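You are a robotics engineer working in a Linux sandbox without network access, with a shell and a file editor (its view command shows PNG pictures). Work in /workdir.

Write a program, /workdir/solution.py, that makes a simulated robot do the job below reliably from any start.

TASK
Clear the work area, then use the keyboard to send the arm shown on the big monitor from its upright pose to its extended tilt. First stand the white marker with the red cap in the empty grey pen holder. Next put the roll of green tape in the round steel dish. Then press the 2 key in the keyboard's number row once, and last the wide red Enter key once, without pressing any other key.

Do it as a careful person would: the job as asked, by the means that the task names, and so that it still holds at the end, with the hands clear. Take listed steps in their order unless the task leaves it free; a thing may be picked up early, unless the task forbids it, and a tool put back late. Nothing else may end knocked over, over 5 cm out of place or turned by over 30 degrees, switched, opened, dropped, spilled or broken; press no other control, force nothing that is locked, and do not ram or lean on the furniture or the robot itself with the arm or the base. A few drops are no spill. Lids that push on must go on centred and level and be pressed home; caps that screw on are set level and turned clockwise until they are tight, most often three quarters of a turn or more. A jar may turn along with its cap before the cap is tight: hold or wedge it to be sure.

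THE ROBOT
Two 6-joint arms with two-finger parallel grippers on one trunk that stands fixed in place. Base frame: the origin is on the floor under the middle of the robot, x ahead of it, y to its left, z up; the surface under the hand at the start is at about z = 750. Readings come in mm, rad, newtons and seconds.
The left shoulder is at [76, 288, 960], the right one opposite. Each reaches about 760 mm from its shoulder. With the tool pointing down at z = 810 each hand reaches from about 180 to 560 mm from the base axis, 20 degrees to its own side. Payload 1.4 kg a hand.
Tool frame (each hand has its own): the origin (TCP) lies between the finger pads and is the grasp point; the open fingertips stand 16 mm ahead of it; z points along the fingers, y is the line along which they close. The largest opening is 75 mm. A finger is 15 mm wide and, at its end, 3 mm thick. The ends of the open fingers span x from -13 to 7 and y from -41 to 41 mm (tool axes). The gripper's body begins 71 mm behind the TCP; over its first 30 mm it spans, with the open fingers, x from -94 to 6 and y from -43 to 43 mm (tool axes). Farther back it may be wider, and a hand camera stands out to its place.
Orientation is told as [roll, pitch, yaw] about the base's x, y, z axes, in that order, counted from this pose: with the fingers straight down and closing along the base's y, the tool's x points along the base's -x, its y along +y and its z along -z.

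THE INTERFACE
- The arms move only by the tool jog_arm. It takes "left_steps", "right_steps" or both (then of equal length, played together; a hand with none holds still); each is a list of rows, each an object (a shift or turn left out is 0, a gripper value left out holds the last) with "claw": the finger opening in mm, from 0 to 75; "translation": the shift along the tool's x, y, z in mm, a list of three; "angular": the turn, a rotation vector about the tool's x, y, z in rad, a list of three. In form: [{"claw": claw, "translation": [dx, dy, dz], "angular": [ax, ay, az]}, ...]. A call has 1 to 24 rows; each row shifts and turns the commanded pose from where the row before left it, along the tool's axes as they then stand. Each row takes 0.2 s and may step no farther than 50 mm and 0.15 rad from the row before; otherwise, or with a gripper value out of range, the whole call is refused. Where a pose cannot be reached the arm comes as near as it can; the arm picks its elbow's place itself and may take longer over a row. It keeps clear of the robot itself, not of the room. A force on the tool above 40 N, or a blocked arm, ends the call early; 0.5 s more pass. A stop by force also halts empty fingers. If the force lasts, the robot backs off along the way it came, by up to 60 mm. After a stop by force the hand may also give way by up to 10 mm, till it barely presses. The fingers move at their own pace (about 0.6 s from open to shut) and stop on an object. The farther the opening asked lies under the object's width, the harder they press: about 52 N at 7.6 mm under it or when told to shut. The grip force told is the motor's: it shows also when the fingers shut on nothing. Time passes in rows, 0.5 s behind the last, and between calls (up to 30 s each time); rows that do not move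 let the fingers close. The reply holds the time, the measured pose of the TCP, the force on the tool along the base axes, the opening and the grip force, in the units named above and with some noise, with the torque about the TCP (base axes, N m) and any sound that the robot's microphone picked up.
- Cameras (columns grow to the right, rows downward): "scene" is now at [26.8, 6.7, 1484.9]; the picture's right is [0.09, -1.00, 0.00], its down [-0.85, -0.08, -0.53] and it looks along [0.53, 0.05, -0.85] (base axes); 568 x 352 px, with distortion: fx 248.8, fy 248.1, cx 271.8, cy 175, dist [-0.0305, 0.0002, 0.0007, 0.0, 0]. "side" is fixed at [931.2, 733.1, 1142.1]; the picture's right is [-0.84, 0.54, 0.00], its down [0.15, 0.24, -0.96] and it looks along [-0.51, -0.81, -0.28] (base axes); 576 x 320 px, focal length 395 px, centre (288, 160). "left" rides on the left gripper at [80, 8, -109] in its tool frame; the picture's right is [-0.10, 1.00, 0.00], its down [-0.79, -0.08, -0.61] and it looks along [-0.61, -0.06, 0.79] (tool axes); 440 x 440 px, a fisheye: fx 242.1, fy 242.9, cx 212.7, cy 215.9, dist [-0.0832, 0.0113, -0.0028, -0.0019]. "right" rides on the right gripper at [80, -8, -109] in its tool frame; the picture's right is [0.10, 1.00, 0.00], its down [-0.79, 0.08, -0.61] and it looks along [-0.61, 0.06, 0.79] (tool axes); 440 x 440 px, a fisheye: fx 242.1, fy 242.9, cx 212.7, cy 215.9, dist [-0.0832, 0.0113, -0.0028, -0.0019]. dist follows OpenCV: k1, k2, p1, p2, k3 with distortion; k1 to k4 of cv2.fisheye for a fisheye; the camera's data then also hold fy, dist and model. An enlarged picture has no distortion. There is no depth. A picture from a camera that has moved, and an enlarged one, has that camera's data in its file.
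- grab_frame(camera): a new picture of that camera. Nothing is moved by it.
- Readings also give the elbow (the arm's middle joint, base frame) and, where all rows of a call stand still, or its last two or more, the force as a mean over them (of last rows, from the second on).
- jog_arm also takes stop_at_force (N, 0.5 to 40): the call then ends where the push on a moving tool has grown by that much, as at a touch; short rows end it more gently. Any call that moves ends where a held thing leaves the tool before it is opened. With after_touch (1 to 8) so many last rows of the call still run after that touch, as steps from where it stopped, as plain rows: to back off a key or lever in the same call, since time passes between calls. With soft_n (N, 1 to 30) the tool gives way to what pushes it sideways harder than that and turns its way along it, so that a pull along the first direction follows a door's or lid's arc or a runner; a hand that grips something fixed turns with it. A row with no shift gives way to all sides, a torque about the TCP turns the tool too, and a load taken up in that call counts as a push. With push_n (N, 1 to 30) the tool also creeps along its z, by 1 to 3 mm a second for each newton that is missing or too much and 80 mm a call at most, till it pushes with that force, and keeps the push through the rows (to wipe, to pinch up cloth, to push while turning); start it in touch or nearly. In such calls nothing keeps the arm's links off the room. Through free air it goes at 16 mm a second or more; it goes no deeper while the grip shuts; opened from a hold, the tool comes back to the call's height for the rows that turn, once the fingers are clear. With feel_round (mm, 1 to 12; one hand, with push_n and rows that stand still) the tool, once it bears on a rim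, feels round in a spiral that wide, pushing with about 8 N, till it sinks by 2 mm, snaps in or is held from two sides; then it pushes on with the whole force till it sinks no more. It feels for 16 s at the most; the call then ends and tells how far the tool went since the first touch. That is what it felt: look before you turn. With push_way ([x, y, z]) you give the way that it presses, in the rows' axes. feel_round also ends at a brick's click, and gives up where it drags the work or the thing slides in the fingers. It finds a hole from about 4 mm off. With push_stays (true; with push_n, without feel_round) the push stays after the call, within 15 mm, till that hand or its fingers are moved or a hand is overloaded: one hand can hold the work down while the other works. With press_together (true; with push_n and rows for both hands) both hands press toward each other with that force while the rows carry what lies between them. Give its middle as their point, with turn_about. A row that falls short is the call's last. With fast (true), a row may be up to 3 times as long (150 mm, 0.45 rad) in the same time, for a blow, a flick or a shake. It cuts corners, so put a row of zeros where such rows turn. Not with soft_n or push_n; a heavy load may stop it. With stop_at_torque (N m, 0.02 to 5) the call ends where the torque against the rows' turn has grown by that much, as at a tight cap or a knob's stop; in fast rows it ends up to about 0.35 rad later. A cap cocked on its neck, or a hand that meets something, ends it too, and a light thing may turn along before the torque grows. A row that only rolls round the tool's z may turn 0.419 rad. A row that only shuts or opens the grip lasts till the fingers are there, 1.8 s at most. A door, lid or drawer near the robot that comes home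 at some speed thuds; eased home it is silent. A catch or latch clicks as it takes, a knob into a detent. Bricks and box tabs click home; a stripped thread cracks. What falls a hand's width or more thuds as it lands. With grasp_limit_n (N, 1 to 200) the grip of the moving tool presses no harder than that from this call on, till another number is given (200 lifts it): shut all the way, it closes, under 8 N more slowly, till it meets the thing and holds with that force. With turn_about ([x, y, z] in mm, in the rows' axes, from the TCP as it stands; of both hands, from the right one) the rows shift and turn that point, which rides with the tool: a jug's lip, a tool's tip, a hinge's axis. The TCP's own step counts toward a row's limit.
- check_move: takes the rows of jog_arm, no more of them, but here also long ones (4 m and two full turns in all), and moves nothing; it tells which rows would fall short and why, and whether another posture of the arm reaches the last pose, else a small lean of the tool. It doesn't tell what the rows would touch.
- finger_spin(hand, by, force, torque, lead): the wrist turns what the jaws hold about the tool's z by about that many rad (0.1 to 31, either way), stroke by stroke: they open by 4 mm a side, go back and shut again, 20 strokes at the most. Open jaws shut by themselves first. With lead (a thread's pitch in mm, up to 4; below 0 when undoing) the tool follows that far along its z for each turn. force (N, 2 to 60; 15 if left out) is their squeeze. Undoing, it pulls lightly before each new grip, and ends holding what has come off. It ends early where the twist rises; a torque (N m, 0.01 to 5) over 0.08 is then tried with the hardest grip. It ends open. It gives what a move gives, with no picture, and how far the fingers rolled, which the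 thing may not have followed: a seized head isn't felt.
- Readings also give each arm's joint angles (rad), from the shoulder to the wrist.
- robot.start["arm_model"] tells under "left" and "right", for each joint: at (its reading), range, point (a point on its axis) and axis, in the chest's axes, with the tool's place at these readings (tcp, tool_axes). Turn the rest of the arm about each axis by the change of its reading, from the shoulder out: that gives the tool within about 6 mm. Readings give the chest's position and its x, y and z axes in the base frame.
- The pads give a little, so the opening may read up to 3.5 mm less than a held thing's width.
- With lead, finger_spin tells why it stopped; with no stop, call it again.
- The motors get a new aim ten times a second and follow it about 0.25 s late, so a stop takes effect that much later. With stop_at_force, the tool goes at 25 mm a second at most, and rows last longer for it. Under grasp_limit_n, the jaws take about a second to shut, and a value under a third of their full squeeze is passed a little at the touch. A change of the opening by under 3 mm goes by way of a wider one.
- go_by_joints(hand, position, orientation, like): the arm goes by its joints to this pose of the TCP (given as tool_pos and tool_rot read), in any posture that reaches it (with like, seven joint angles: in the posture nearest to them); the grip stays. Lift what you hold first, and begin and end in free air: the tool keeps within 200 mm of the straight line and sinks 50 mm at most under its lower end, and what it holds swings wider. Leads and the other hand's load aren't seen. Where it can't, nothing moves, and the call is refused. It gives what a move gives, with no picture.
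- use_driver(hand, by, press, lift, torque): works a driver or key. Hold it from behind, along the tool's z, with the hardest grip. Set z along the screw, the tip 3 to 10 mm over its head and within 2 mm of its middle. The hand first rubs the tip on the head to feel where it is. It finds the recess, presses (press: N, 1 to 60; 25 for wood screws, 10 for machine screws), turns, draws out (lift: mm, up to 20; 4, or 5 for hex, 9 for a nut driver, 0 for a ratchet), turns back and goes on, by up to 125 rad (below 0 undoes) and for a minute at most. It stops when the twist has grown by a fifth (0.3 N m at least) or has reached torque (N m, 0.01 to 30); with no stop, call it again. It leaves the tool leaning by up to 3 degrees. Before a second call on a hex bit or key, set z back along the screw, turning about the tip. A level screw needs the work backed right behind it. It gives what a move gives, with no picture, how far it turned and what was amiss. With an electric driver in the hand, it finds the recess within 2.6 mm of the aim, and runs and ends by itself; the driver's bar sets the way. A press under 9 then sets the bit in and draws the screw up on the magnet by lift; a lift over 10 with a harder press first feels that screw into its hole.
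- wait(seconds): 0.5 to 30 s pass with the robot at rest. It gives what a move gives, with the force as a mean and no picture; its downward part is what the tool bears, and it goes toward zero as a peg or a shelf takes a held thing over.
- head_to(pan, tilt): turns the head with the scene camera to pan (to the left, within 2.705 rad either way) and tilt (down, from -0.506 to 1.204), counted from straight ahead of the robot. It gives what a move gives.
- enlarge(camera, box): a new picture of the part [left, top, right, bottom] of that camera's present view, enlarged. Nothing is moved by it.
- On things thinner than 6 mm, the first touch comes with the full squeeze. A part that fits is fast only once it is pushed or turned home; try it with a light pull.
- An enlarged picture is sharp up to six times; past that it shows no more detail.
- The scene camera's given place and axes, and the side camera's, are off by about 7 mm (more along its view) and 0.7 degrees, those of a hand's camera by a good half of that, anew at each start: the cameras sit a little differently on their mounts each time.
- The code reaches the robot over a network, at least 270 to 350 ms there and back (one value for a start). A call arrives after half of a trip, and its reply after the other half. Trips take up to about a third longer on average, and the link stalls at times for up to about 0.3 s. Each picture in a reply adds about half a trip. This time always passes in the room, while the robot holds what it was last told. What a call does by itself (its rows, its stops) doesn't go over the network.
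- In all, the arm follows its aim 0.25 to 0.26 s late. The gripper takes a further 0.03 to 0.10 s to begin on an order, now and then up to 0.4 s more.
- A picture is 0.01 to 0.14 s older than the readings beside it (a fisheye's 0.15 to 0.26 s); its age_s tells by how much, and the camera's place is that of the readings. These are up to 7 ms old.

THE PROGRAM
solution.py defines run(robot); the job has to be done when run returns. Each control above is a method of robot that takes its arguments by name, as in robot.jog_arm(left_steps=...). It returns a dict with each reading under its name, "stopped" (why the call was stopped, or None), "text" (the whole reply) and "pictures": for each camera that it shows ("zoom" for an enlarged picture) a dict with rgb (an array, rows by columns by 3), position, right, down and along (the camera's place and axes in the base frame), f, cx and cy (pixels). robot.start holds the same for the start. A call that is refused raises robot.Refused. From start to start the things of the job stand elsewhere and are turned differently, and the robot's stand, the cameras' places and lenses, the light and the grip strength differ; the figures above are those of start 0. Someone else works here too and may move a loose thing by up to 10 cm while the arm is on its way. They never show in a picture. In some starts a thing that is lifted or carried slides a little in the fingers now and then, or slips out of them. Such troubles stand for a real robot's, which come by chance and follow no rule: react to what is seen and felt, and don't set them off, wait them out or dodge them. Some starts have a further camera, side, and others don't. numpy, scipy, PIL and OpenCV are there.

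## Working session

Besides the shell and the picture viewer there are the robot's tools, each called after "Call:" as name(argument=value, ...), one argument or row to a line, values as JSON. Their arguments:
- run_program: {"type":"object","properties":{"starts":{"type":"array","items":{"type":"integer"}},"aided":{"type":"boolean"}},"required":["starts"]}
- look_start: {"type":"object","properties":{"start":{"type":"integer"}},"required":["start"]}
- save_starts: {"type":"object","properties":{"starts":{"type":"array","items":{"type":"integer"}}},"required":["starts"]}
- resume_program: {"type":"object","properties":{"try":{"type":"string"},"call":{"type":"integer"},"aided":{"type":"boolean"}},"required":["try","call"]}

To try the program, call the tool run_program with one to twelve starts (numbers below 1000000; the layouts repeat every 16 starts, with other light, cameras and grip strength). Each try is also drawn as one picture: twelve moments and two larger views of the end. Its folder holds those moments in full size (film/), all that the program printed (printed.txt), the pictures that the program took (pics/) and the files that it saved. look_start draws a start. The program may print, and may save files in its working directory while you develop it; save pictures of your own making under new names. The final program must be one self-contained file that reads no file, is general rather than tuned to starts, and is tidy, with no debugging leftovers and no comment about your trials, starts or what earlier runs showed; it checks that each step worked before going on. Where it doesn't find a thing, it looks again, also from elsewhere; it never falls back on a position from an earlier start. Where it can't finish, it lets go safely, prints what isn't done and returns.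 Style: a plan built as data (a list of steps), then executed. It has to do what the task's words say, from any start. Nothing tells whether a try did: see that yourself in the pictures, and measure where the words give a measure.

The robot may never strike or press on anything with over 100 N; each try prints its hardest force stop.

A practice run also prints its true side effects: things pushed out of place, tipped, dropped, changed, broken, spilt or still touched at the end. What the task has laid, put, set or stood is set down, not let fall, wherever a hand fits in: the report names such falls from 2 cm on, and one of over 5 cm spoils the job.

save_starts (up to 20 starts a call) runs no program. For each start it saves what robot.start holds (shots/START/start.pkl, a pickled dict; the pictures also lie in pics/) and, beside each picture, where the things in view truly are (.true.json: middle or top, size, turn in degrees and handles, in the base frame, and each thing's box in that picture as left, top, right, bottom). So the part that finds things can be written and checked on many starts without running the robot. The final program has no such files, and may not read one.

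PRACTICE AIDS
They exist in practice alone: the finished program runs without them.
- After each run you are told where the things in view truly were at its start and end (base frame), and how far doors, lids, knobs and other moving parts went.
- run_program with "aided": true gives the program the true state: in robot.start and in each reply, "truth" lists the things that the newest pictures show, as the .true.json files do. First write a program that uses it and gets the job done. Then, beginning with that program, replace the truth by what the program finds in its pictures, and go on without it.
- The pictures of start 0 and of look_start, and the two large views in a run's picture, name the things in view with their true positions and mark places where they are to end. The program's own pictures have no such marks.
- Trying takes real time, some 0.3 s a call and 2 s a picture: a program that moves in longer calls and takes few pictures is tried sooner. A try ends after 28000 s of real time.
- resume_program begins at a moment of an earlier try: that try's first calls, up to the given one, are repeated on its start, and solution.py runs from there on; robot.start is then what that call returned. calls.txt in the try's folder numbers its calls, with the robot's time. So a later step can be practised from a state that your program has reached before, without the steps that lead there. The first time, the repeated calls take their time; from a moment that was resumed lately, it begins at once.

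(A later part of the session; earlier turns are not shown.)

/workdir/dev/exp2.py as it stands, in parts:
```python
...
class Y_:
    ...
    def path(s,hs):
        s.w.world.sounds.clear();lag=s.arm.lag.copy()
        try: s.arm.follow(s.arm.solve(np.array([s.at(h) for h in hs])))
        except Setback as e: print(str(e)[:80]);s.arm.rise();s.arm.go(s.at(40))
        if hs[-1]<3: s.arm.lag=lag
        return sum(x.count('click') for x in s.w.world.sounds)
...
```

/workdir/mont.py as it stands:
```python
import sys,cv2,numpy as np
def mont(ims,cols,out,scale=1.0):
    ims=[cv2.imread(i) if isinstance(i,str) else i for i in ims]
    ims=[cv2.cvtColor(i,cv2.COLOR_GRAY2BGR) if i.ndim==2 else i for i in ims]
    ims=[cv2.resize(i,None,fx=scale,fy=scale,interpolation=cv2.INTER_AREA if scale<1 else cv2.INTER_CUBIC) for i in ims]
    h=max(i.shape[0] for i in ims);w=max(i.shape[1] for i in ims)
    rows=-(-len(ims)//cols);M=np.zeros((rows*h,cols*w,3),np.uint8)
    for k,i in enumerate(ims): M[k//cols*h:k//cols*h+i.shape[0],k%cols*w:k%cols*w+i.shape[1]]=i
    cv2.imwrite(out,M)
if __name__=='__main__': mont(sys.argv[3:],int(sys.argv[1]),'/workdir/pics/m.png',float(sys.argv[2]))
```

Call:
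run_program(
  starts=[102,103,104,105,106,107],
)

```text
start 102: the program ran to its end; ended at 326 s after 200 calls; force stops 0; side effects: none; picture: runs/036_start102/film.png
truly, at the start (base frame, mm): marker pen middle [702.0, -226.0, 759.0], turned 28.0 degrees; pen holder middle [543.0, -305.0, 797.0], turned 150.0 degrees; insulating tape middle [632.0, 70.0, 775.0], turned -45.0 degrees; steel parts dish middle [463.0, 237.0, 771.0], turned -45.0 degrees; two key middle [265.0, 260.0, 786.0], slid to -0.0 (shut 0.0, open 4.0); enter key middle [391.0, 80.0, 783.0], slid to -0.0 (shut 0.0, open 4.0); space key middle [270.0, 147.0, 781.0], slid to -0.0 (shut 0.0, open 4.0); letter b key middle [282.0, 162.0, 781.0], slid to -0.0 (shut 0.0, open 4.0); letter v key middle [269.0, 176.0, 781.0], slid to -0.0 (shut 0.0, open 4.0); letter n key middle [296.0, 149.0, 781.0], slid to -0.0 (shut 0.0, open 4.0); letter c key middle [255.0, 189.0, 781.0], slid to -0.0 (shut 0.0, open 4.0); letter g key middle [289.0, 182.0, 783.0], slid to -0.0 (shut 0.0, open 4.0); letter h key middle [302.0, 169.0, 783.0], slid to -0.0 (shut 0.0, open 4.0); letter m key middle [309.0, 135.0, 781.0], slid to -0.0 (shut 0.0, open 4.0); letter f key middle [275.0, 196.0, 783.0], slid to -0.0 (shut 0.0, open 4.0); letter j key middle [316.0, 155.0, 783.0], slid to -0.0 (shut 0.0, open 4.0)
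truly, at the end (base frame, mm): marker pen middle [543.0, -304.0, 821.0], turned 59.0 degrees; pen holder middle [543.0, -305.0, 797.0], turned 150.0 degrees; insulating tape middle [463.0, 236.0, 773.0], turned -15.0 degrees; steel parts dish middle [463.0, 237.0, 771.0], turned -45.0 degrees; two key middle [265.0, 260.0, 786.0], slid to -0.0 (shut 0.0, open 4.0); enter key middle [391.0, 80.0, 783.0], slid to -0.0 (shut 0.0, open 4.0); crumpled tissue middle [340.0, 407.0, 764.0], its own corners [[293.0, 381.0, 750.0], [366.0, 367.0, 752.0], [390.0, 424.0, 753.0], [312.0, 454.0, 754.0]], 82% lying open; charging lead middle [348.0, 637.0, 769.0]; escape key middle [256.0, 304.0, 788.0], slid to -0.0 (shut 0.0, open 4.0); spare lead middle [375.0, 628.0, 767.0]; backtick key middle [238.0, 287.0, 786.0], slid to -0.0 (shut 0.0, open 4.0); phone middle [406.0, 524.0, 756.0], turned -15.0 degrees; one key middle [252.0, 273.0, 786.0], slid to -0.0 (shut 0.0, open 4.0); tab key middle [228.0, 270.0, 784.0], slid to -0.0 (shut 0.0, open 4.0); f one key middle [283.0, 277.0, 788.0], slid to -0.0 (shut 0.0, open 4.0); caps lock key middle [216.0, 255.0, 783.0], slid to -0.0 (shut 0.0, open 4.0)
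truly, parts that move: two key slides from 0 (shut) to 4 (open) mm: -0 at the start, -0 to -0 on the way, -0 at the end; enter key slides from 0 (shut) to 4 (open) mm: -0 at the start, -0 to -0 on the way, -0 at the end; space key slides from 0 (shut) to 4 (open) mm: -0 at the start, -0 to -0 on the way, -0 at the end; letter b key slides from 0 (shut) to 4 (open) mm: -0 at the start, -0 to -0 on the way, -0 at the end; letter v key slides from 0 (shut) to 4 (open) mm: -0 at the start, -0 to -0 on the way, -0 at the end; letter n key slides from 0 (shut) to 4 (open) mm: -0 at the start, -0 to -0 on the way, -0 at the end; letter c key slides from 0 (shut) to 4 (open) mm: -0 at the start, -0 to -0 on the way, -0 at the end; letter g key slides from 0 (shut) to 4 (open) mm: -0 at the start, -0 to -0 on the way, -0 at the end
Done: find the things and calibrate the arms
Done: stand the marker in the pen holder
Done: put the tape in the dish
Done: press the 2 key
Done: press the Enter key

start 103: the program ran to its end; ended at 484 s after 269 calls; force stops 0; side effects: none; picture: runs/036_start103/film.png
truly, at the start (base frame, mm): marker pen middle [493.0, -404.0, 759.0], turned 138.0 degrees; pen holder middle [402.0, -255.0, 797.0], turned 27.0 degrees; insulating tape middle [596.0, -97.0, 775.0], turned -90.0 degrees; steel parts dish middle [611.0, 158.0, 771.0], turned -179.0 degrees; two key middle [471.0, 296.0, 786.0], slid to -0.0 (shut 0.0, open 4.0); enter key middle [433.0, 79.0, 783.0], slid to -0.0 (shut 0.0, open 4.0); function key middle [395.0, 308.0, 780.0], slid to -0.0 (shut 0.0, open 4.0); alt key middle [395.0, 284.0, 780.0], slid to -0.0 (shut 0.0, open 4.0); ctrl key middle [395.0, 332.0, 780.0], slid to -0.0 (shut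 0.0, open 4.0); letter z key middle [414.0, 291.0, 781.0], slid to -0.0 (shut 0.0, open 4.0); shift key middle [414.0, 322.0, 782.0], slid to -0.0 (shut 0.0, open 4.0); letter x key middle [414.0, 272.0, 781.0], slid to -0.0 (shut 0.0, open 4.0); letter c key middle [414.0, 253.0, 781.0], slid to -0.0 (shut 0.0, open 4.0); letter a key middle [433.0, 301.0, 783.0], slid to -0.0 (shut 0.0, open 4.0); letter s key middle [433.0, 282.0, 783.0], slid to -0.0 (shut 0.0, open 4.0); caps lock key middle [433.0, 327.0, 783.0], slid to -0.0 (shut 0.0, open 4.0)
truly, at the end (base frame, mm): marker pen middle [401.0, -254.0, 821.0], turned 81.0 degrees; pen holder middle [402.0, -255.0, 797.0], turned 27.0 degrees; insulating tape middle [608.0, 158.0, 773.0], turned -83.0 degrees; steel parts dish middle [611.0, 158.0, 771.0], turned -179.0 degrees; enter key middle [433.0, 79.0, 783.0], slid to -0.0 (shut 0.0, open 4.0); bolt middle [300.0, -620.0, 759.0], turned -10.0 degrees; bolt middle [290.0, -655.0, 759.0], turned 7.0 degrees; nut middle [375.0, -615.0, 754.0], turned -90.0 degrees; run switch middle [367.0, -711.0, 794.0], turned to -22.0 degrees (shut -22.0, open 22.0); nut middle [385.0, -645.0, 754.0], turned -70.0 degrees; washer middle [420.0, -620.0, 751.0], turned -90.0 degrees; motor test jig middle [385.0, -760.0, 780.0], turned -90.0 degrees; test disc middle [385.0, -800.0, 822.0], turned to -0.0 degrees (shut 0.0, open 360.0); letter c key middle [414.0, 253.0, 781.0], slid to -0.0 (shut 0.0, open 4.0); letter d key middle [433.0, 263.0, 783.0], slid to -0.0 (shut 0.0, open 4.0); letter e key middle [452.0, 268.0, 784.0], slid to -0.0 (shut 0.0, open 4.0)
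truly, parts that move: two key slides from 0 (shut) to 4 (open) mm: -0 at the start, -0 to -0 on the way, -0 at the end; enter key slides from 0 (shut) to 4 (open) mm: -0 at the start, -0 to -0 on the way, -0 at the end; function key slides from 0 (shut) to 4 (open) mm: -0 at the start, -0 to -0 on the way, -0 at the end; alt key slides from 0 (shut) to 4 (open) mm: -0 at the start, -0 to -0 on the way, -0 at the end; ctrl key slides from 0 (shut) to 4 (open) mm: -0 at the start, -0 to -0 on the way, -0 at the end; letter z key slides from 0 (shut) to 4 (open) mm: -0 at the start, -0 to -0 on the way, -0 at the end; shift key slides from 0 (shut) to 4 (open) mm: -0 at the start, -0 to -0 on the way, -0 at the end; letter x key slides from 0 (shut) to 4 (open) mm: -0 at the start, -0 to -0 on the way, -0 at the end
Done: find the things and calibrate the arms
Setback: the right arm stopped: stopped in row 1 (right hand): the held thing left the tool; the commanded pose is now the measured one
Done: stand the marker in the pen holder
Setback: the left arm stopped: stopped in row 16 (left hand): the held thing left the tool; the commanded pose is now the measured one
Done: put the tape in the dish
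Done: press the 2 key
Done: press the Enter key

start 104: the program ran to its end; ended at 339 s after 205 calls; force stops 0; side effects: none; picture: runs/036_start104/film.png
truly, at the start (base frame, mm): marker pen middle [433.0, -291.0, 759.0], turned 51.0 degrees; pen holder middle [341.0, -117.0, 797.0], turned -113.0 degrees; insulating tape middle [646.0, 3.0, 775.0], turned -90.0 degrees; steel parts dish middle [645.0, 240.0, 771.0], turned -90.0 degrees; two key middle [521.0, 396.0, 786.0], slid to -0.0 (shut 0.0, open 4.0); enter key middle [483.0, 180.0, 783.0], slid to -0.0 (shut 0.0, open 4.0); nut middle [425.0, -515.0, 754.0], turned -90.0 degrees; bolt middle [350.0, -520.0, 759.0], turned -10.0 degrees; washer middle [470.0, -520.0, 751.0], turned -90.0 degrees; nut middle [435.0, -545.0, 754.0], turned -70.0 degrees; bolt middle [340.0, -555.0, 759.0], turned 7.0 degrees; washer middle [490.0, -550.0, 751.0], turned -90.0 degrees; menu key middle [445.0, 194.0, 780.0], slid to -0.0 (shut 0.0, open 4.0); right ctrl key middle [445.0, 170.0, 780.0], slid to -0.0 (shut 0.0, open 4.0); system key middle [445.0, 218.0, 780.0], slid to -0.0 (shut 0.0, open 4.0); left arrow key middle [445.0, 144.0, 780.0], slid to -0.0 (shut 0.0, open 4.0)
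truly, at the end (base frame, mm): marker pen middle [344.0, -118.0, 821.0], turned 93.0 degrees; pen holder middle [341.0, -117.0, 797.0], turned -113.0 degrees; insulating tape middle [644.0, 240.0, 773.0], turned -75.0 degrees; steel parts dish middle [645.0, 240.0, 771.0], turned -90.0 degrees; two key middle [521.0, 396.0, 786.0], slid to -0.0 (shut 0.0, open 4.0); enter key middle [483.0, 180.0, 783.0], slid to -0.0 (shut 0.0, open 4.0); bolt middle [340.0, -555.0, 759.0], turned 7.0 degrees; bolt middle [350.0, -520.0, 759.0], turned -10.0 degrees; run switch middle [417.0, -611.0, 794.0], turned to -22.0 degrees (shut -22.0, open 22.0); nut middle [425.0, -515.0, 754.0], turned -90.0 degrees; ctrl key middle [445.0, 432.0, 780.0], slid to -0.0 (shut 0.0, open 4.0); nut middle [435.0, -545.0, 754.0], turned -70.0 degrees; function key middle [445.0, 408.0, 780.0], slid to -0.0 (shut 0.0, open 4.0); test disc middle [435.0, -700.0, 822.0], turned to -0.0 degrees (shut 0.0, open 360.0); shift key middle [464.0, 422.0, 782.0], slid to -0.0 (shut 0.0, open 4.0); alt key middle [445.0, 384.0, 780.0], slid to -0.0 (shut 0.0, open 4.0)
truly, parts that move: two key slides from 0 (shut) to 4 (open) mm: -0 at the start, -0 to -0 on the way, -0 at the end; enter key slides from 0 (shut) to 4 (open) mm: -0 at the start, -0 to -0 on the way, -0 at the end; menu key slides from 0 (shut) to 4 (open) mm: -0 at the start, -0 to -0 on the way, -0 at the end; right ctrl key slides from 0 (shut) to 4 (open) mm: -0 at the start, -0 to -0 on the way, -0 at the end; system key slides from 0 (shut) to 4 (open) mm: -0 at the start, -0 to -0 on the way, -0 at the end; left arrow key slides from 0 (shut) to 4 (open) mm: -0 at the start, -0 to -0 on the way, -0 at the end; run switch turns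 from -22 (shut) to 22 (open) degrees: -22 at the start, -22 to -22 on the way, -22 at the end; ctrl key slides from 0 (shut) to 4 (open) mm: -0 at the start, -0 to -0 on the way, -0 at the end
Done: find the things and calibrate the arms
Done: stand the marker in the pen holder
Done: put the tape in the dish
Done: press the 2 key
Done: press the Enter key

start 105: the program ran to its end; ended at 328 s after 202 calls; force stops 0; side effects: none; picture: runs/036_start105/film.png
truly, at the start (base frame, mm): marker pen middle [526.0, -321.0, 759.0], turned -67.0 degrees; pen holder middle [367.0, -197.0, 797.0], turned -35.0 degrees; insulating tape middle [646.0, 3.0, 775.0], turned -90.0 degrees; steel parts dish middle [645.0, 240.0, 771.0], turned -90.0 degrees; two key middle [521.0, 396.0, 786.0], slid to -0.0 (shut 0.0, open 4.0); enter key middle [483.0, 180.0, 783.0], slid to -0.0 (shut 0.0, open 4.0); nut middle [425.0, -515.0, 754.0], turned -90.0 degrees; bolt middle [350.0, -520.0, 759.0], turned -10.0 degrees; washer middle [470.0, -520.0, 751.0], turned -90.0 degrees; nut middle [435.0, -545.0, 754.0], turned -70.0 degrees; bolt middle [340.0, -555.0, 759.0], turned 7.0 degrees; washer middle [490.0, -550.0, 751.0], turned -90.0 degrees; menu key middle [445.0, 194.0, 780.0], slid to -0.0 (shut 0.0, open 4.0); right ctrl key middle [445.0, 170.0, 780.0], slid to -0.0 (shut 0.0, open 4.0); system key middle [445.0, 218.0, 780.0], slid to -0.0 (shut 0.0, open 4.0); left arrow key middle [445.0, 144.0, 780.0], slid to -0.0 (shut 0.0, open 4.0)
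truly, at the end (base frame, mm): marker pen middle [367.0, -197.0, 821.0], turned 82.0 degrees; pen holder middle [367.0, -197.0, 797.0], turned -35.0 degrees; insulating tape middle [645.0, 239.0, 773.0], turned -74.0 degrees; steel parts dish middle [645.0, 240.0, 771.0], turned -90.0 degrees; two key middle [521.0, 396.0, 786.0], slid to -0.0 (shut 0.0, open 4.0); enter key middle [483.0, 180.0, 783.0], slid to -0.0 (shut 0.0, open 4.0); bolt middle [340.0, -555.0, 759.0], turned 7.0 degrees; bolt middle [350.0, -520.0, 759.0], turned -10.0 degrees; nut middle [425.0, -515.0, 754.0], turned -90.0 degrees; nut middle [435.0, -545.0, 754.0], turned -70.0 degrees; ctrl key middle [445.0, 432.0, 780.0], slid to -0.0 (shut 0.0, open 4.0); test disc middle [435.0, -700.0, 822.0], turned to -0.0 degrees (shut 0.0, open 360.0); function key middle [445.0, 408.0, 780.0], slid to -0.0 (shut 0.0, open 4.0); alt key middle [445.0, 384.0, 780.0], slid to -0.0 (shut 0.0, open 4.0); shift key middle [464.0, 422.0, 782.0], slid to -0.0 (shut 0.0, open 4.0); motor test jig middle [435.0, -660.0, 780.0], turned -90.0 degrees
truly, parts that move: two key slides from 0 (shut) to 4 (open) mm: -0 at the start, -0 to -0 on the way, -0 at the end; enter key slides from 0 (shut) to 4 (open) mm: -0 at the start, -0 to -0 on the way, -0 at the end; menu key slides from 0 (shut) to 4 (open) mm: -0 at the start, -0 to -0 on the way, -0 at the end; right ctrl key slides from 0 (shut) to 4 (open) mm: -0 at the start, -0 to -0 on the way, -0 at the end; system key slides from 0 (shut) to 4 (open) mm: -0 at the start, -0 to -0 on the way, -0 at the end; left arrow key slides from 0 (shut) to 4 (open) mm: -0 at the start, -0 to -0 on the way, -0 at the end; run switch turns from -22 (shut) to 22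 (open) degrees: -22 at the start, -22 to -22 on the way, -22 at the end; ctrl key slides from 0 (shut) to 4 (open) mm: -0 at the start, -0 to -0 on the way, -0 at the end
Done: find the things and calibrate the arms
Done: stand the marker in the pen holder
Done: put the tape in the dish
Done: press the 2 key
Done: press the Enter key

start 106: the program ran to its end; ended at 387 s after 250 calls; force stops 0; side effects: none; picture: runs/036_start106/film.png
truly, at the start (base frame, mm): marker pen middle [105.0, -658.0, 759.0], turned -139.0 degrees; pen holder middle [25.0, -532.0, 797.0], turned -77.0 degrees; insulating tape middle [424.0, -561.0, 775.0], turned -135.0 degrees; steel parts dish middle [590.0, -392.0, 771.0], turned -135.0 degrees; two key middle [613.0, -194.0, 786.0], slid to -0.0 (shut 0.0, open 4.0); enter key middle [433.0, -321.0, 783.0], slid to -0.0 (shut 0.0, open 4.0); nut middle [-99.0, -771.0, 754.0], turned -135.0 degrees; bolt middle [-156.0, -721.0, 759.0], turned -55.0 degrees; washer middle [-71.0, -806.0, 751.0], turned -135.0 degrees; upper door latch middle [258.0, -915.0, 934.0], turned to 0.0 degrees (shut 0.0, open 90.0); nut middle [-113.0, -799.0, 754.0], turned -115.0 degrees; right arrow key middle [354.0, -346.0, 780.0], slid to -0.0 (shut 0.0, open 4.0); bolt middle [-187.0, -739.0, 759.0], turned -38.0 degrees; page down key middle [394.0, -386.0, 784.0], slid to -0.0 (shut 0.0, open 4.0); washer middle [-78.0, -841.0, 751.0], turned -135.0 degrees; page up key middle [408.0, -400.0, 786.0], slid to -0.0 (shut 0.0, open 4.0)
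truly, at the end (base frame, mm): marker pen middle [30.0, -530.0, 821.0], turned -134.0 degrees; pen holder middle [25.0, -532.0, 797.0], turned -77.0 degrees; insulating tape middle [588.0, -392.0, 773.0], turned -130.0 degrees; steel parts dish middle [590.0, -392.0, 771.0], turned -135.0 degrees; two key middle [613.0, -194.0, 786.0], slid to -0.0 (shut 0.0, open 4.0); enter key middle [433.0, -321.0, 783.0], slid to -0.0 (shut 0.0, open 4.0); page down key middle [394.0, -386.0, 784.0], slid to -0.0 (shut 0.0, open 4.0); right arrow key middle [354.0, -346.0, 780.0], slid to -0.0 (shut 0.0, open 4.0); page up key middle [408.0, -400.0, 786.0], slid to -0.0 (shut 0.0, open 4.0); pause key middle [425.0, -417.0, 788.0], slid to -0.0 (shut 0.0, open 4.0); up arrow key middle [381.0, -346.0, 781.0], slid to -0.0 (shut 0.0, open 4.0); end key middle [408.0, -373.0, 784.0], slid to -0.0 (shut 0.0, open 4.0); down arrow key middle [368.0, -333.0, 780.0], slid to -0.0 (shut 0.0, open 4.0); home key middle [421.0, -386.0, 786.0], slid to -0.0 (shut 0.0, open 4.0); scroll lock key middle [439.0, -404.0, 788.0], slid to -0.0 (shut 0.0, open 4.0); mounting plate middle [445.0, -582.0, 758.0], turned -135.0 degrees
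truly, parts that move: two key slides from 0 (shut) to 4 (open) mm: -0 at the start, -0 to -0 on the way, -0 at the end; enter key slides from 0 (shut) to 4 (open) mm: -0 at the start, -0 to -0 on the way, -0 at the end; upper door latch turns from 0 (shut) to 90 (open) degrees: 0 at the start, 0 to 0 on the way, 0 at the end; right arrow key slides from 0 (shut) to 4 (open) mm: -0 at the start, -0 to -0 on the way, -0 at the end; page down key slides from 0 (shut) to 4 (open) mm: -0 at the start, -0 to -0 on the way, -0 at the end; page up key slides from 0 (shut) to 4 (open) mm: -0 at the start, -0 to -0 on the way, -0 at the end; pause key slides from 0 (shut) to 4 (open) mm: -0 at the start, -0 to -0 on the way, -0 at the end; up arrow key slides from 0 (shut) to 4 (open) mm: -0 at the start, -0 to -0 on the way, -0 at the end
Done: find the things and calibrate the arms
Done: stand the marker in the pen holder
Done: put the tape in the dish
Done: press the 2 key
Done: press the Enter key

start 107: the program ran to its end; ended at 357 s after 208 calls; force stops 0; side effects: none; picture: runs/036_start107/film.png
truly, at the start (base frame, mm): marker pen middle [411.0, -351.0, 759.0], turned -24.0 degrees; pen holder middle [396.0, -259.0, 797.0], turned 141.0 degrees; insulating tape middle [646.0, -47.0, 775.0], turned -90.0 degrees; steel parts dish middle [727.0, 208.0, 771.0], turned -5.0 degrees; two key middle [521.0, 346.0, 786.0], slid to -0.0 (shut 0.0, open 4.0); enter key middle [483.0, 130.0, 783.0], slid to -0.0 (shut 0.0, open 4.0); space key middle [445.0, 263.0, 781.0], slid to -0.0 (shut 0.0, open 4.0); alt key middle [445.0, 334.0, 780.0], slid to -0.0 (shut 0.0, open 4.0); letter c key middle [464.0, 303.0, 781.0], slid to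 -0.0 (shut 0.0, open 4.0); letter v key middle [464.0, 284.0, 781.0], slid to -0.0 (shut 0.0, open 4.0); letter x key middle [464.0, 322.0, 781.0], slid to -0.0 (shut 0.0, open 4.0); letter b key middle [464.0, 265.0, 781.0], slid to -0.0 (shut 0.0, open 4.0); function key middle [445.0, 358.0, 780.0], slid to -0.0 (shut 0.0, open 4.0); letter z key middle [464.0, 341.0, 781.0], slid to -0.0 (shut 0.0, open 4.0); letter f key middle [483.0, 294.0, 783.0], slid to -0.0 (shut 0.0, open 4.0); letter n key middle [464.0, 246.0, 781.0], slid to -0.0 (shut 0.0, open 4.0)
truly, at the end (base frame, mm): marker pen middle [394.0, -261.0, 821.0], turned 59.0 degrees; pen holder middle [396.0, -259.0, 797.0], turned 141.0 degrees; insulating tape middle [724.0, 209.0, 773.0], turned -116.0 degrees; steel parts dish middle [727.0, 208.0, 771.0], turned -5.0 degrees; two key middle [521.0, 346.0, 786.0], slid to -0.0 (shut 0.0, open 4.0); enter key middle [483.0, 130.0, 783.0], slid to -0.0 (shut 0.0, open 4.0); bolt middle [350.0, -570.0, 759.0], turned -10.0 degrees; bolt middle [340.0, -605.0, 759.0], turned 7.0 degrees; nut middle [425.0, -565.0, 754.0], turned -90.0 degrees; ctrl key middle [445.0, 382.0, 780.0], slid to -0.0 (shut 0.0, open 4.0); nut middle [435.0, -595.0, 754.0], turned -70.0 degrees; function key middle [445.0, 358.0, 780.0], slid to -0.0 (shut 0.0, open 4.0); shift key middle [464.0, 372.0, 782.0], slid to -0.0 (shut 0.0, open 4.0); alt key middle [445.0, 334.0, 780.0], slid to -0.0 (shut 0.0, open 4.0); washer middle [470.0, -570.0, 751.0], turned -90.0 degrees; test disc middle [435.0, -750.0, 822.0], turned to -0.0 degrees (shut 0.0, open 360.0)
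truly, parts that move: two key slides from 0 (shut) to 4 (open) mm: -0 at the start, -0 to -0 on the way, -0 at the end; enter key slides from 0 (shut) to 4 (open) mm: -0 at the start, -0 to -0 on the way, -0 at the end; space key slides from 0 (shut) to 4 (open) mm: -0 at the start, -0 to -0 on the way, -0 at the end; alt key slides from 0 (shut) to 4 (open) mm: -0 at the start, -0 to -0 on the way, -0 at the end; letter c key slides from 0 (shut) to 4 (open) mm: -0 at the start, -0 to -0 on the way, -0 at the end; letter v key slides from 0 (shut) to 4 (open) mm: -0 at the start, -0 to -0 on the way, -0 at the end; letter x key slides from 0 (shut) to 4 (open) mm: -0 at the start, -0 to -0 on the way, -0 at the end; letter b key slides from 0 (shut) to 4 (open) mm: -0 at the start, -0 to -0 on the way, -0 at the end
Done: find the things and calibrate the arms
Done: stand the marker in the pen holder
Done: put the tape in the dish
Done: press the 2 key
Done: press the Enter key
```

View /workdir/runs/036_start103/film.png

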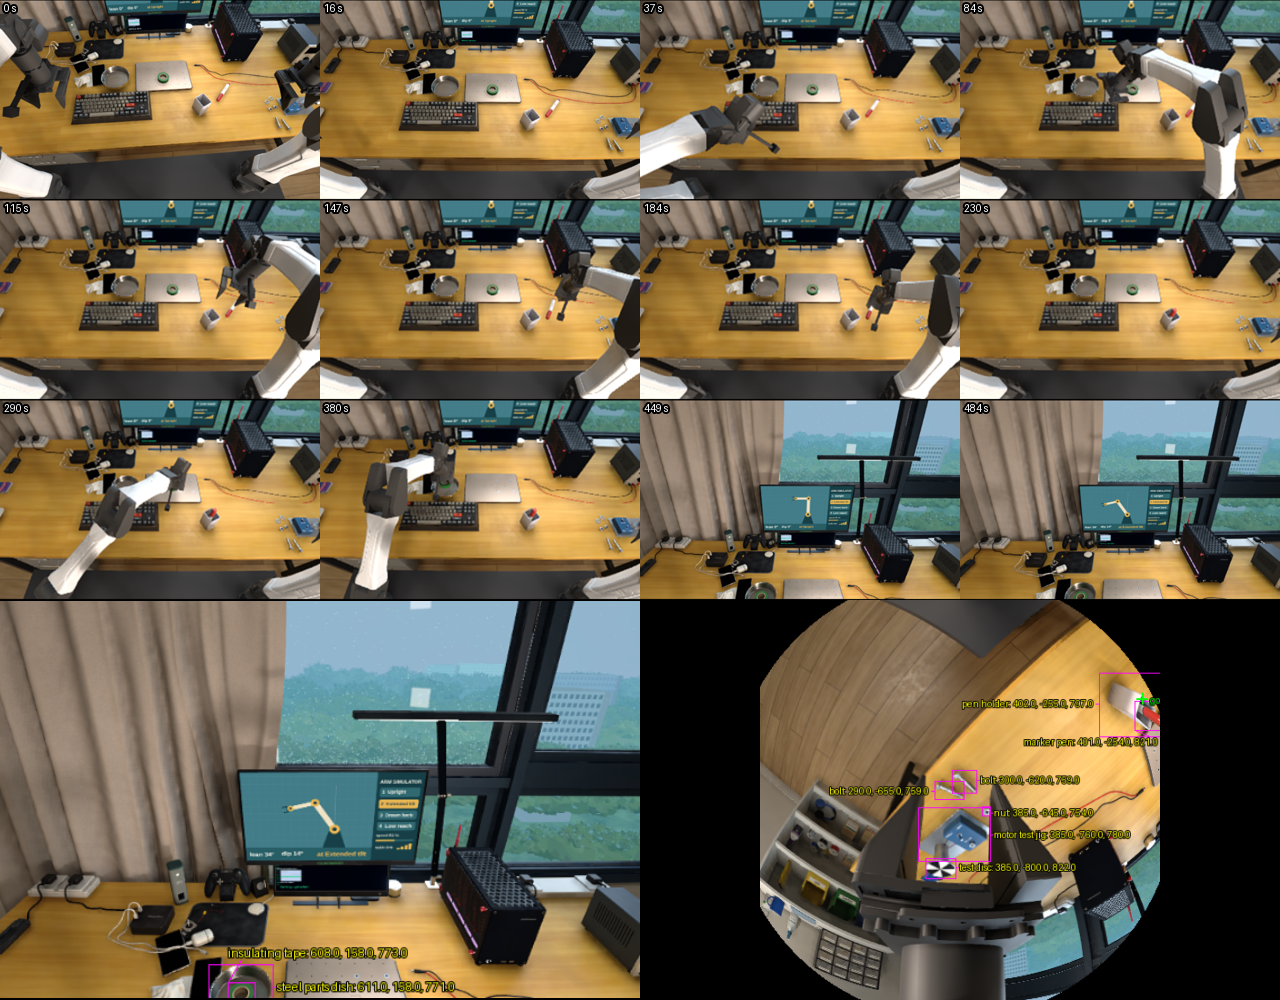

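```bash
cd /workdir && cat > dev/lastmon.py <<'P'
import sys,glob,cv2
sys.path.insert(0,'/workdir')
from mont import mont
ims=[]
for d in sys.argv[1:]:
    im=cv2.imread(sorted(glob.glob(d+'/pics/*_zoom.png'))[-1]);im=cv2.resize(im,(520,round(im.shape[0]*520/im.shape[1])),interpolation=cv2.INTER_AREA)
    cv2.putText(im,d[-3:],(4,22),0,.8,(0,0,255),2);ims.append(im)
mont(ims,3,'/workdir/pics/mon.png',1.0)
P
python dev/lastmon.py runs/036_*
```

```text
(no output)
```

View /workdir/pics/mon.png

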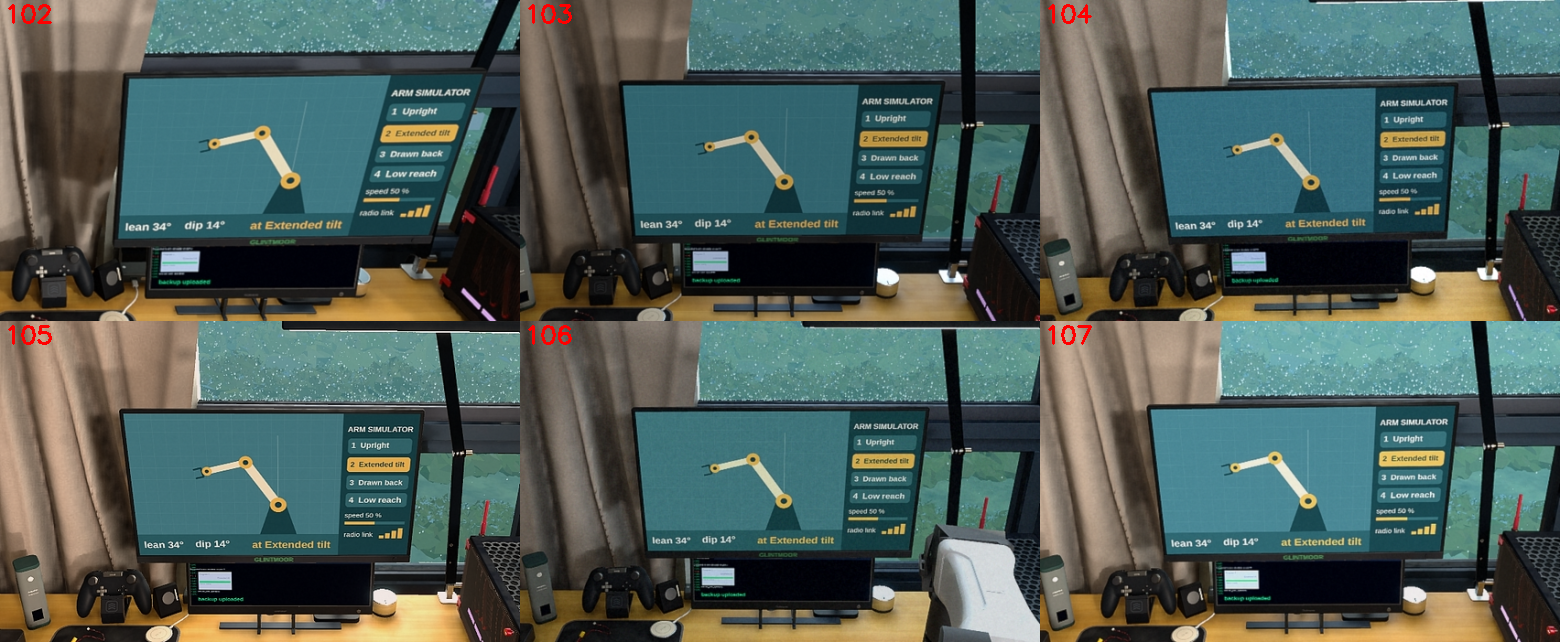

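Call:
run_program(
  starts=[108,109,110,111,112],
)

```text
start 108: the program ran to its end; ended at 369 s after 206 calls; force stops 0; side effects: none; picture: runs/037_start108/film.png
truly, at the start (base frame, mm): marker pen middle [470.0, -180.0, 759.0], turned 91.0 degrees; pen holder middle [417.0, -64.0, 797.0], turned 94.0 degrees; insulating tape middle [596.0, 3.0, 775.0], turned -90.0 degrees; steel parts dish middle [595.0, 240.0, 771.0], turned -90.0 degrees; two key middle [471.0, 396.0, 786.0], slid to -0.0 (shut 0.0, open 4.0); enter key middle [433.0, 180.0, 783.0], slid to -0.0 (shut 0.0, open 4.0); nut middle [375.0, -515.0, 754.0], turned -90.0 degrees; washer middle [420.0, -520.0, 751.0], turned -90.0 degrees; bolt middle [300.0, -520.0, 759.0], turned -10.0 degrees; nut middle [385.0, -545.0, 754.0], turned -70.0 degrees; menu key middle [395.0, 194.0, 780.0], slid to -0.0 (shut 0.0, open 4.0); system key middle [395.0, 218.0, 780.0], slid to -0.0 (shut 0.0, open 4.0); right ctrl key middle [395.0, 170.0, 780.0], slid to -0.0 (shut 0.0, open 4.0); right alt key middle [395.0, 241.0, 780.0], slid to -0.0 (shut 0.0, open 4.0); washer middle [440.0, -550.0, 751.0], turned -90.0 degrees; left arrow key middle [395.0, 144.0, 780.0], slid to -0.0 (shut 0.0, open 4.0)
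truly, at the end (base frame, mm): marker pen middle [416.0, -66.0, 821.0], turned 67.0 degrees; pen holder middle [417.0, -64.0, 797.0], turned 94.0 degrees; insulating tape middle [595.0, 240.0, 773.0], turned -65.0 degrees; steel parts dish middle [595.0, 240.0, 771.0], turned -90.0 degrees; two key middle [471.0, 396.0, 786.0], slid to -0.0 (shut 0.0, open 4.0); enter key middle [433.0, 180.0, 783.0], slid to -0.0 (shut 0.0, open 4.0); bolt middle [290.0, -555.0, 759.0], turned 7.0 degrees; bolt middle [300.0, -520.0, 759.0], turned -10.0 degrees; ctrl key middle [395.0, 432.0, 780.0], slid to -0.0 (shut 0.0, open 4.0); function key middle [395.0, 408.0, 780.0], slid to -0.0 (shut 0.0, open 4.0); nut middle [375.0, -515.0, 754.0], turned -90.0 degrees; shift key middle [414.0, 422.0, 782.0], slid to -0.0 (shut 0.0, open 4.0); alt key middle [395.0, 384.0, 780.0], slid to -0.0 (shut 0.0, open 4.0); nut middle [385.0, -545.0, 754.0], turned -70.0 degrees; test disc middle [385.0, -700.0, 822.0], turned to -0.0 degrees (shut 0.0, open 360.0); letter z key middle [414.0, 391.0, 781.0], slid to -0.0 (shut 0.0, open 4.0)
truly, parts that move: two key slides from 0 (shut) to 4 (open) mm: -0 at the start, -0 to -0 on the way, -0 at the end; enter key slides from 0 (shut) to 4 (open) mm: -0 at the start, -0 to -0 on the way, -0 at the end; menu key slides from 0 (shut) to 4 (open) mm: -0 at the start, -0 to -0 on the way, -0 at the end; system key slides from 0 (shut) to 4 (open) mm: -0 at the start, -0 to -0 on the way, -0 at the end; right ctrl key slides from 0 (shut) to 4 (open) mm: -0 at the start, -0 to -0 on the way, -0 at the end; right alt key slides from 0 (shut) to 4 (open) mm: -0 at the start, -0 to -0 on the way, -0 at the end; left arrow key slides from 0 (shut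) to 4 (open) mm: -0 at the start, -0 to -0 on the way, -0 at the end; ctrl key slides from 0 (shut) to 4 (open) mm: -0 at the start, -0 to -0 on the way, -0 at the end
Done: find the things and calibrate the arms
Done: stand the marker in the pen holder
Done: put the tape in the dish
Done: press the 2 key
Done: press the Enter key

start 109: the program ran to its end; ended at 363 s after 206 calls; force stops 0; side effects: none; picture: runs/037_start109/film.png
truly, at the start (base frame, mm): marker pen middle [496.0, -147.0, 759.0], turned -28.0 degrees; pen holder middle [352.0, -133.0, 797.0], turned -3.0 degrees; insulating tape middle [646.0, 3.0, 775.0], turned -90.0 degrees; steel parts dish middle [674.0, 255.0, 771.0], turned -179.0 degrees; two key middle [521.0, 396.0, 786.0], slid to -0.0 (shut 0.0, open 4.0); enter key middle [483.0, 180.0, 783.0], slid to -0.0 (shut 0.0, open 4.0); nut middle [425.0, -515.0, 754.0], turned -90.0 degrees; bolt middle [350.0, -520.0, 759.0], turned -10.0 degrees; washer middle [470.0, -520.0, 751.0], turned -90.0 degrees; nut middle [435.0, -545.0, 754.0], turned -70.0 degrees; bolt middle [340.0, -555.0, 759.0], turned 7.0 degrees; washer middle [490.0, -550.0, 751.0], turned -90.0 degrees; run switch middle [417.0, -611.0, 794.0], turned to -22.0 degrees (shut -22.0, open 22.0); down arrow key middle [445.0, 125.0, 780.0], slid to -0.0 (shut 0.0, open 4.0); left arrow key middle [445.0, 144.0, 780.0], slid to -0.0 (shut 0.0, open 4.0); right arrow key middle [445.0, 106.0, 780.0], slid to -0.0 (shut 0.0, open 4.0)
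truly, at the end (base frame, mm): marker pen middle [352.0, -136.0, 821.0], turned 93.0 degrees; pen holder middle [352.0, -133.0, 797.0], turned -3.0 degrees; insulating tape middle [671.0, 254.0, 773.0], turned -83.0 degrees; steel parts dish middle [674.0, 255.0, 771.0], turned -179.0 degrees; two key middle [521.0, 396.0, 786.0], slid to -0.0 (shut 0.0, open 4.0); enter key middle [483.0, 180.0, 783.0], slid to -0.0 (shut 0.0, open 4.0); bolt middle [340.0, -555.0, 759.0], turned 7.0 degrees; bolt middle [350.0, -520.0, 759.0], turned -10.0 degrees; run switch middle [417.0, -611.0, 794.0], turned to -22.0 degrees (shut -22.0, open 22.0); nut middle [425.0, -515.0, 754.0], turned -90.0 degrees; test disc middle [435.0, -700.0, 822.0], turned to -0.0 degrees (shut 0.0, open 360.0); ctrl key middle [445.0, 432.0, 780.0], slid to -0.0 (shut 0.0, open 4.0); nut middle [435.0, -545.0, 754.0], turned -70.0 degrees; function key middle [445.0, 408.0, 780.0], slid to -0.0 (shut 0.0, open 4.0); motor test jig middle [435.0, -660.0, 780.0], turned -90.0 degrees; shift key middle [464.0, 422.0, 782.0], slid to -0.0 (shut 0.0, open 4.0)
truly, parts that move: two key slides from 0 (shut) to 4 (open) mm: -0 at the start, -0 to -0 on the way, -0 at the end; enter key slides from 0 (shut) to 4 (open) mm: -0 at the start, -0 to -0 on the way, -0 at the end; run switch turns from -22 (shut) to 22 (open) degrees: -22 at the start, -22 to -22 on the way, -22 at the end; down arrow key slides from 0 (shut) to 4 (open) mm: -0 at the start, -0 to -0 on the way, -0 at the end; left arrow key slides from 0 (shut) to 4 (open) mm: -0 at the start, -0 to -0 on the way, -0 at the end; right arrow key slides from 0 (shut) to 4 (open) mm: -0 at the start, -0 to -0 on the way, -0 at the end; ctrl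 key slides from 0 (shut) to 4 (open) mm: -0 at the start, -0 to -0 on the way, -0 at the end; function key slides from 0 (shut) to 4 (open) mm: -0 at the start, -0 to -0 on the way, -0 at the end
Done: find the things and calibrate the arms
Done: stand the marker in the pen holder
Done: put the tape in the dish
Done: press the 2 key
Done: press the Enter key

start 110: the program ran to its end; ended at 368 s after 212 calls; force stops 0; side effects: none; picture: runs/037_start110/film.png
truly, at the start (base frame, mm): marker pen middle [394.0, -325.0, 759.0], turned -60.0 degrees; pen holder middle [530.0, -293.0, 797.0], turned -15.0 degrees; insulating tape middle [646.0, -47.0, 775.0], turned -90.0 degrees; steel parts dish middle [645.0, 190.0, 771.0], turned -90.0 degrees; two key middle [521.0, 346.0, 786.0], slid to -0.0 (shut 0.0, open 4.0); enter key middle [483.0, 130.0, 783.0], slid to -0.0 (shut 0.0, open 4.0); nut middle [425.0, -565.0, 754.0], turned -90.0 degrees; bolt middle [350.0, -570.0, 759.0], turned -10.0 degrees; washer middle [470.0, -570.0, 751.0], turned -90.0 degrees; nut middle [435.0, -595.0, 754.0], turned -70.0 degrees; menu key middle [445.0, 144.0, 780.0], slid to -0.0 (shut 0.0, open 4.0); right ctrl key middle [445.0, 120.0, 780.0], slid to -0.0 (shut 0.0, open 4.0); system key middle [445.0, 168.0, 780.0], slid to -0.0 (shut 0.0, open 4.0); left arrow key middle [445.0, 94.0, 780.0], slid to -0.0 (shut 0.0, open 4.0); right alt key middle [445.0, 191.0, 780.0], slid to -0.0 (shut 0.0, open 4.0); down arrow key middle [445.0, 75.0, 780.0], slid to -0.0 (shut 0.0, open 4.0)
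truly, at the end (base frame, mm): marker pen middle [528.0, -298.0, 821.0], turned 36.0 degrees; pen holder middle [530.0, -293.0, 797.0], turned -15.0 degrees; insulating tape middle [639.0, 188.0, 773.0], turned -79.0 degrees; steel parts dish middle [645.0, 190.0, 771.0], turned -90.0 degrees; two key middle [521.0, 346.0, 786.0], slid to -0.0 (shut 0.0, open 4.0); enter key middle [483.0, 130.0, 783.0], slid to -0.0 (shut 0.0, open 4.0); bolt middle [350.0, -570.0, 759.0], turned -10.0 degrees; bolt middle [340.0, -605.0, 759.0], turned 7.0 degrees; run switch middle [417.0, -661.0, 794.0], turned to -22.0 degrees (shut -22.0, open 22.0); nut middle [425.0, -565.0, 754.0], turned -90.0 degrees; nut middle [435.0, -595.0, 754.0], turned -70.0 degrees; function key middle [445.0, 358.0, 780.0], slid to -0.0 (shut 0.0, open 4.0); shift key middle [464.0, 372.0, 782.0], slid to -0.0 (shut 0.0, open 4.0); alt key middle [445.0, 334.0, 780.0], slid to -0.0 (shut 0.0, open 4.0); washer middle [470.0, -570.0, 751.0], turned -90.0 degrees; test disc middle [435.0, -750.0, 822.0], turned to -0.0 degrees (shut 0.0, open 360.0)
truly, parts that move: two key slides from 0 (shut) to 4 (open) mm: -0 at the start, -0 to -0 on the way, -0 at the end; enter key slides from 0 (shut) to 4 (open) mm: -0 at the start, -0 to -0 on the way, -0 at the end; menu key slides from 0 (shut) to 4 (open) mm: -0 at the start, -0 to -0 on the way, -0 at the end; right ctrl key slides from 0 (shut) to 4 (open) mm: -0 at the start, -0 to -0 on the way, -0 at the end; system key slides from 0 (shut) to 4 (open) mm: -0 at the start, -0 to -0 on the way, -0 at the end; left arrow key slides from 0 (shut) to 4 (open) mm: -0 at the start, -0 to -0 on the way, -0 at the end; right alt key slides from 0 (shut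) to 4 (open) mm: -0 at the start, -0 to -0 on the way, -0 at the end; down arrow key slides from 0 (shut) to 4 (open) mm: -0 at the start, -0 to -0 on the way, -0 at the end
Done: find the things and calibrate the arms
Done: stand the marker in the pen holder
Done: put the tape in the dish
Done: press the 2 key
Done: press the Enter key

start 111: the program ran to its end; ended at 362 s after 214 calls; force stops 0; side effects: none; picture: runs/037_start111/film.png
truly, at the start (base frame, mm): marker pen middle [488.0, -380.0, 759.0], turned -29.0 degrees; pen holder middle [377.0, -139.0, 797.0], turned -93.0 degrees; insulating tape middle [646.0, -47.0, 775.0], turned -90.0 degrees; steel parts dish middle [645.0, 190.0, 771.0], turned -90.0 degrees; two key middle [521.0, 346.0, 786.0], slid to -0.0 (shut 0.0, open 4.0); enter key middle [483.0, 130.0, 783.0], slid to -0.0 (shut 0.0, open 4.0); nut middle [425.0, -565.0, 754.0], turned -90.0 degrees; bolt middle [350.0, -570.0, 759.0], turned -10.0 degrees; washer middle [470.0, -570.0, 751.0], turned -90.0 degrees; nut middle [435.0, -595.0, 754.0], turned -70.0 degrees; right ctrl key middle [445.0, 120.0, 780.0], slid to -0.0 (shut 0.0, open 4.0); menu key middle [445.0, 144.0, 780.0], slid to -0.0 (shut 0.0, open 4.0); left arrow key middle [445.0, 94.0, 780.0], slid to -0.0 (shut 0.0, open 4.0); system key middle [445.0, 168.0, 780.0], slid to -0.0 (shut 0.0, open 4.0); bolt middle [340.0, -605.0, 759.0], turned 7.0 degrees; down arrow key middle [445.0, 75.0, 780.0], slid to -0.0 (shut 0.0, open 4.0)
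truly, at the end (base frame, mm): marker pen middle [379.0, -143.0, 821.0], turned 94.0 degrees; pen holder middle [377.0, -139.0, 797.0], turned -93.0 degrees; insulating tape middle [643.0, 191.0, 773.0], turned -80.0 degrees; steel parts dish middle [645.0, 190.0, 771.0], turned -90.0 degrees; two key middle [521.0, 346.0, 786.0], slid to -0.0 (shut 0.0, open 4.0); enter key middle [483.0, 130.0, 783.0], slid to -0.0 (shut 0.0, open 4.0); bolt middle [350.0, -570.0, 759.0], turned -10.0 degrees; bolt middle [340.0, -605.0, 759.0], turned 7.0 degrees; nut middle [425.0, -565.0, 754.0], turned -90.0 degrees; nut middle [435.0, -595.0, 754.0], turned -70.0 degrees; ctrl key middle [445.0, 382.0, 780.0], slid to -0.0 (shut 0.0, open 4.0); function key middle [445.0, 358.0, 780.0], slid to -0.0 (shut 0.0, open 4.0); washer middle [470.0, -570.0, 751.0], turned -90.0 degrees; shift key middle [464.0, 372.0, 782.0], slid to -0.0 (shut 0.0, open 4.0); test disc middle [435.0, -750.0, 822.0], turned to -0.0 degrees (shut 0.0, open 360.0); alt key middle [445.0, 334.0, 780.0], slid to -0.0 (shut 0.0, open 4.0)
truly, parts that move: two key slides from 0 (shut) to 4 (open) mm: -0 at the start, -0 to -0 on the way, -0 at the end; enter key slides from 0 (shut) to 4 (open) mm: -0 at the start, -0 to -0 on the way, -0 at the end; right ctrl key slides from 0 (shut) to 4 (open) mm: -0 at the start, -0 to -0 on the way, -0 at the end; menu key slides from 0 (shut) to 4 (open) mm: -0 at the start, -0 to -0 on the way, -0 at the end; left arrow key slides from 0 (shut) to 4 (open) mm: -0 at the start, -0 to -0 on the way, -0 at the end; system key slides from 0 (shut) to 4 (open) mm: -0 at the start, -0 to -0 on the way, -0 at the end; down arrow key slides from 0 (shut) to 4 (open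) mm: -0 at the start, -0 to -0 on the way, -0 at the end; ctrl key slides from 0 (shut) to 4 (open) mm: -0 at the start, -0 to -0 on the way, -0 at the end
Done: find the things and calibrate the arms
Done: stand the marker in the pen holder
Done: put the tape in the dish
Done: press the 2 key
Done: press the Enter key

start 112: the program ran to its end; ended at 396 s after 224 calls; force stops 0; side effects: none; picture: runs/037_start112/film.png
truly, at the start (base frame, mm): marker pen middle [580.0, -308.0, 759.0], turned 16.0 degrees; pen holder middle [494.0, -173.0, 797.0], turned -54.0 degrees; insulating tape middle [696.0, -47.0, 775.0], turned -90.0 degrees; steel parts dish middle [695.0, 190.0, 771.0], turned -90.0 degrees; two key middle [571.0, 346.0, 786.0], slid to -0.0 (shut 0.0, open 4.0); enter key middle [533.0, 129.0, 783.0], slid to -0.0 (shut 0.0, open 4.0); bolt middle [400.0, -570.0, 759.0], turned -10.0 degrees; bolt middle [390.0, -605.0, 759.0], turned 7.0 degrees; menu key middle [495.0, 144.0, 780.0], slid to -0.0 (shut 0.0, open 4.0); right ctrl key middle [495.0, 120.0, 780.0], slid to -0.0 (shut 0.0, open 4.0); system key middle [495.0, 168.0, 780.0], slid to -0.0 (shut 0.0, open 4.0); left arrow key middle [495.0, 94.0, 780.0], slid to -0.0 (shut 0.0, open 4.0); right alt key middle [495.0, 191.0, 780.0], slid to -0.0 (shut 0.0, open 4.0); down arrow key middle [495.0, 75.0, 780.0], slid to -0.0 (shut 0.0, open 4.0); nut middle [475.0, -565.0, 754.0], turned -90.0 degrees; right arrow key middle [495.0, 56.0, 780.0], slid to -0.0 (shut 0.0, open 4.0)
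truly, at the end (base frame, mm): marker pen middle [493.0, -175.0, 821.0], turned 79.0 degrees; pen holder middle [494.0, -173.0, 797.0], turned -54.0 degrees; insulating tape middle [686.0, 190.0, 773.0], turned -91.0 degrees; steel parts dish middle [695.0, 190.0, 771.0], turned -90.0 degrees; two key middle [571.0, 346.0, 786.0], slid to -0.0 (shut 0.0, open 4.0); enter key middle [533.0, 129.0, 783.0], slid to -0.0 (shut 0.0, open 4.0); bolt middle [400.0, -570.0, 759.0], turned -10.0 degrees; bolt middle [390.0, -605.0, 759.0], turned 7.0 degrees; run switch middle [467.0, -661.0, 794.0], turned to -22.0 degrees (shut -22.0, open 22.0); nut middle [475.0, -565.0, 754.0], turned -90.0 degrees; nut middle [485.0, -595.0, 754.0], turned -70.0 degrees; test disc middle [485.0, -750.0, 822.0], turned to -0.0 degrees (shut 0.0, open 360.0); washer middle [520.0, -570.0, 751.0], turned -90.0 degrees; motor test jig middle [485.0, -710.0, 780.0], turned -90.0 degrees; tab key middle [552.0, 379.0, 784.0], slid to -0.0 (shut 0.0, open 4.0); letter c key middle [514.0, 303.0, 781.0], slid to -0.0 (shut 0.0, open 4.0)
truly, parts that move: two key slides from 0 (shut) to 4 (open) mm: -0 at the start, -0 to -0 on the way, -0 at the end; enter key slides from 0 (shut) to 4 (open) mm: -0 at the start, -0 to -0 on the way, -0 at the end; menu key slides from 0 (shut) to 4 (open) mm: -0 at the start, -0 to -0 on the way, -0 at the end; right ctrl key slides from 0 (shut) to 4 (open) mm: -0 at the start, -0 to -0 on the way, -0 at the end; system key slides from 0 (shut) to 4 (open) mm: -0 at the start, -0 to -0 on the way, -0 at the end; left arrow key slides from 0 (shut) to 4 (open) mm: -0 at the start, -0 to -0 on the way, -0 at the end; right alt key slides from 0 (shut) to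 4 (open) mm: -0 at the start, -0 to -0 on the way, -0 at the end; down arrow key slides from 0 (shut) to 4 (open) mm: -0 at the start, -0 to -0 on the way, -0 at the end
Done: find the things and calibrate the arms
Done: stand the marker in the pen holder
Done: put the tape in the dish
Done: press the 2 key
Done: press the Enter key
```

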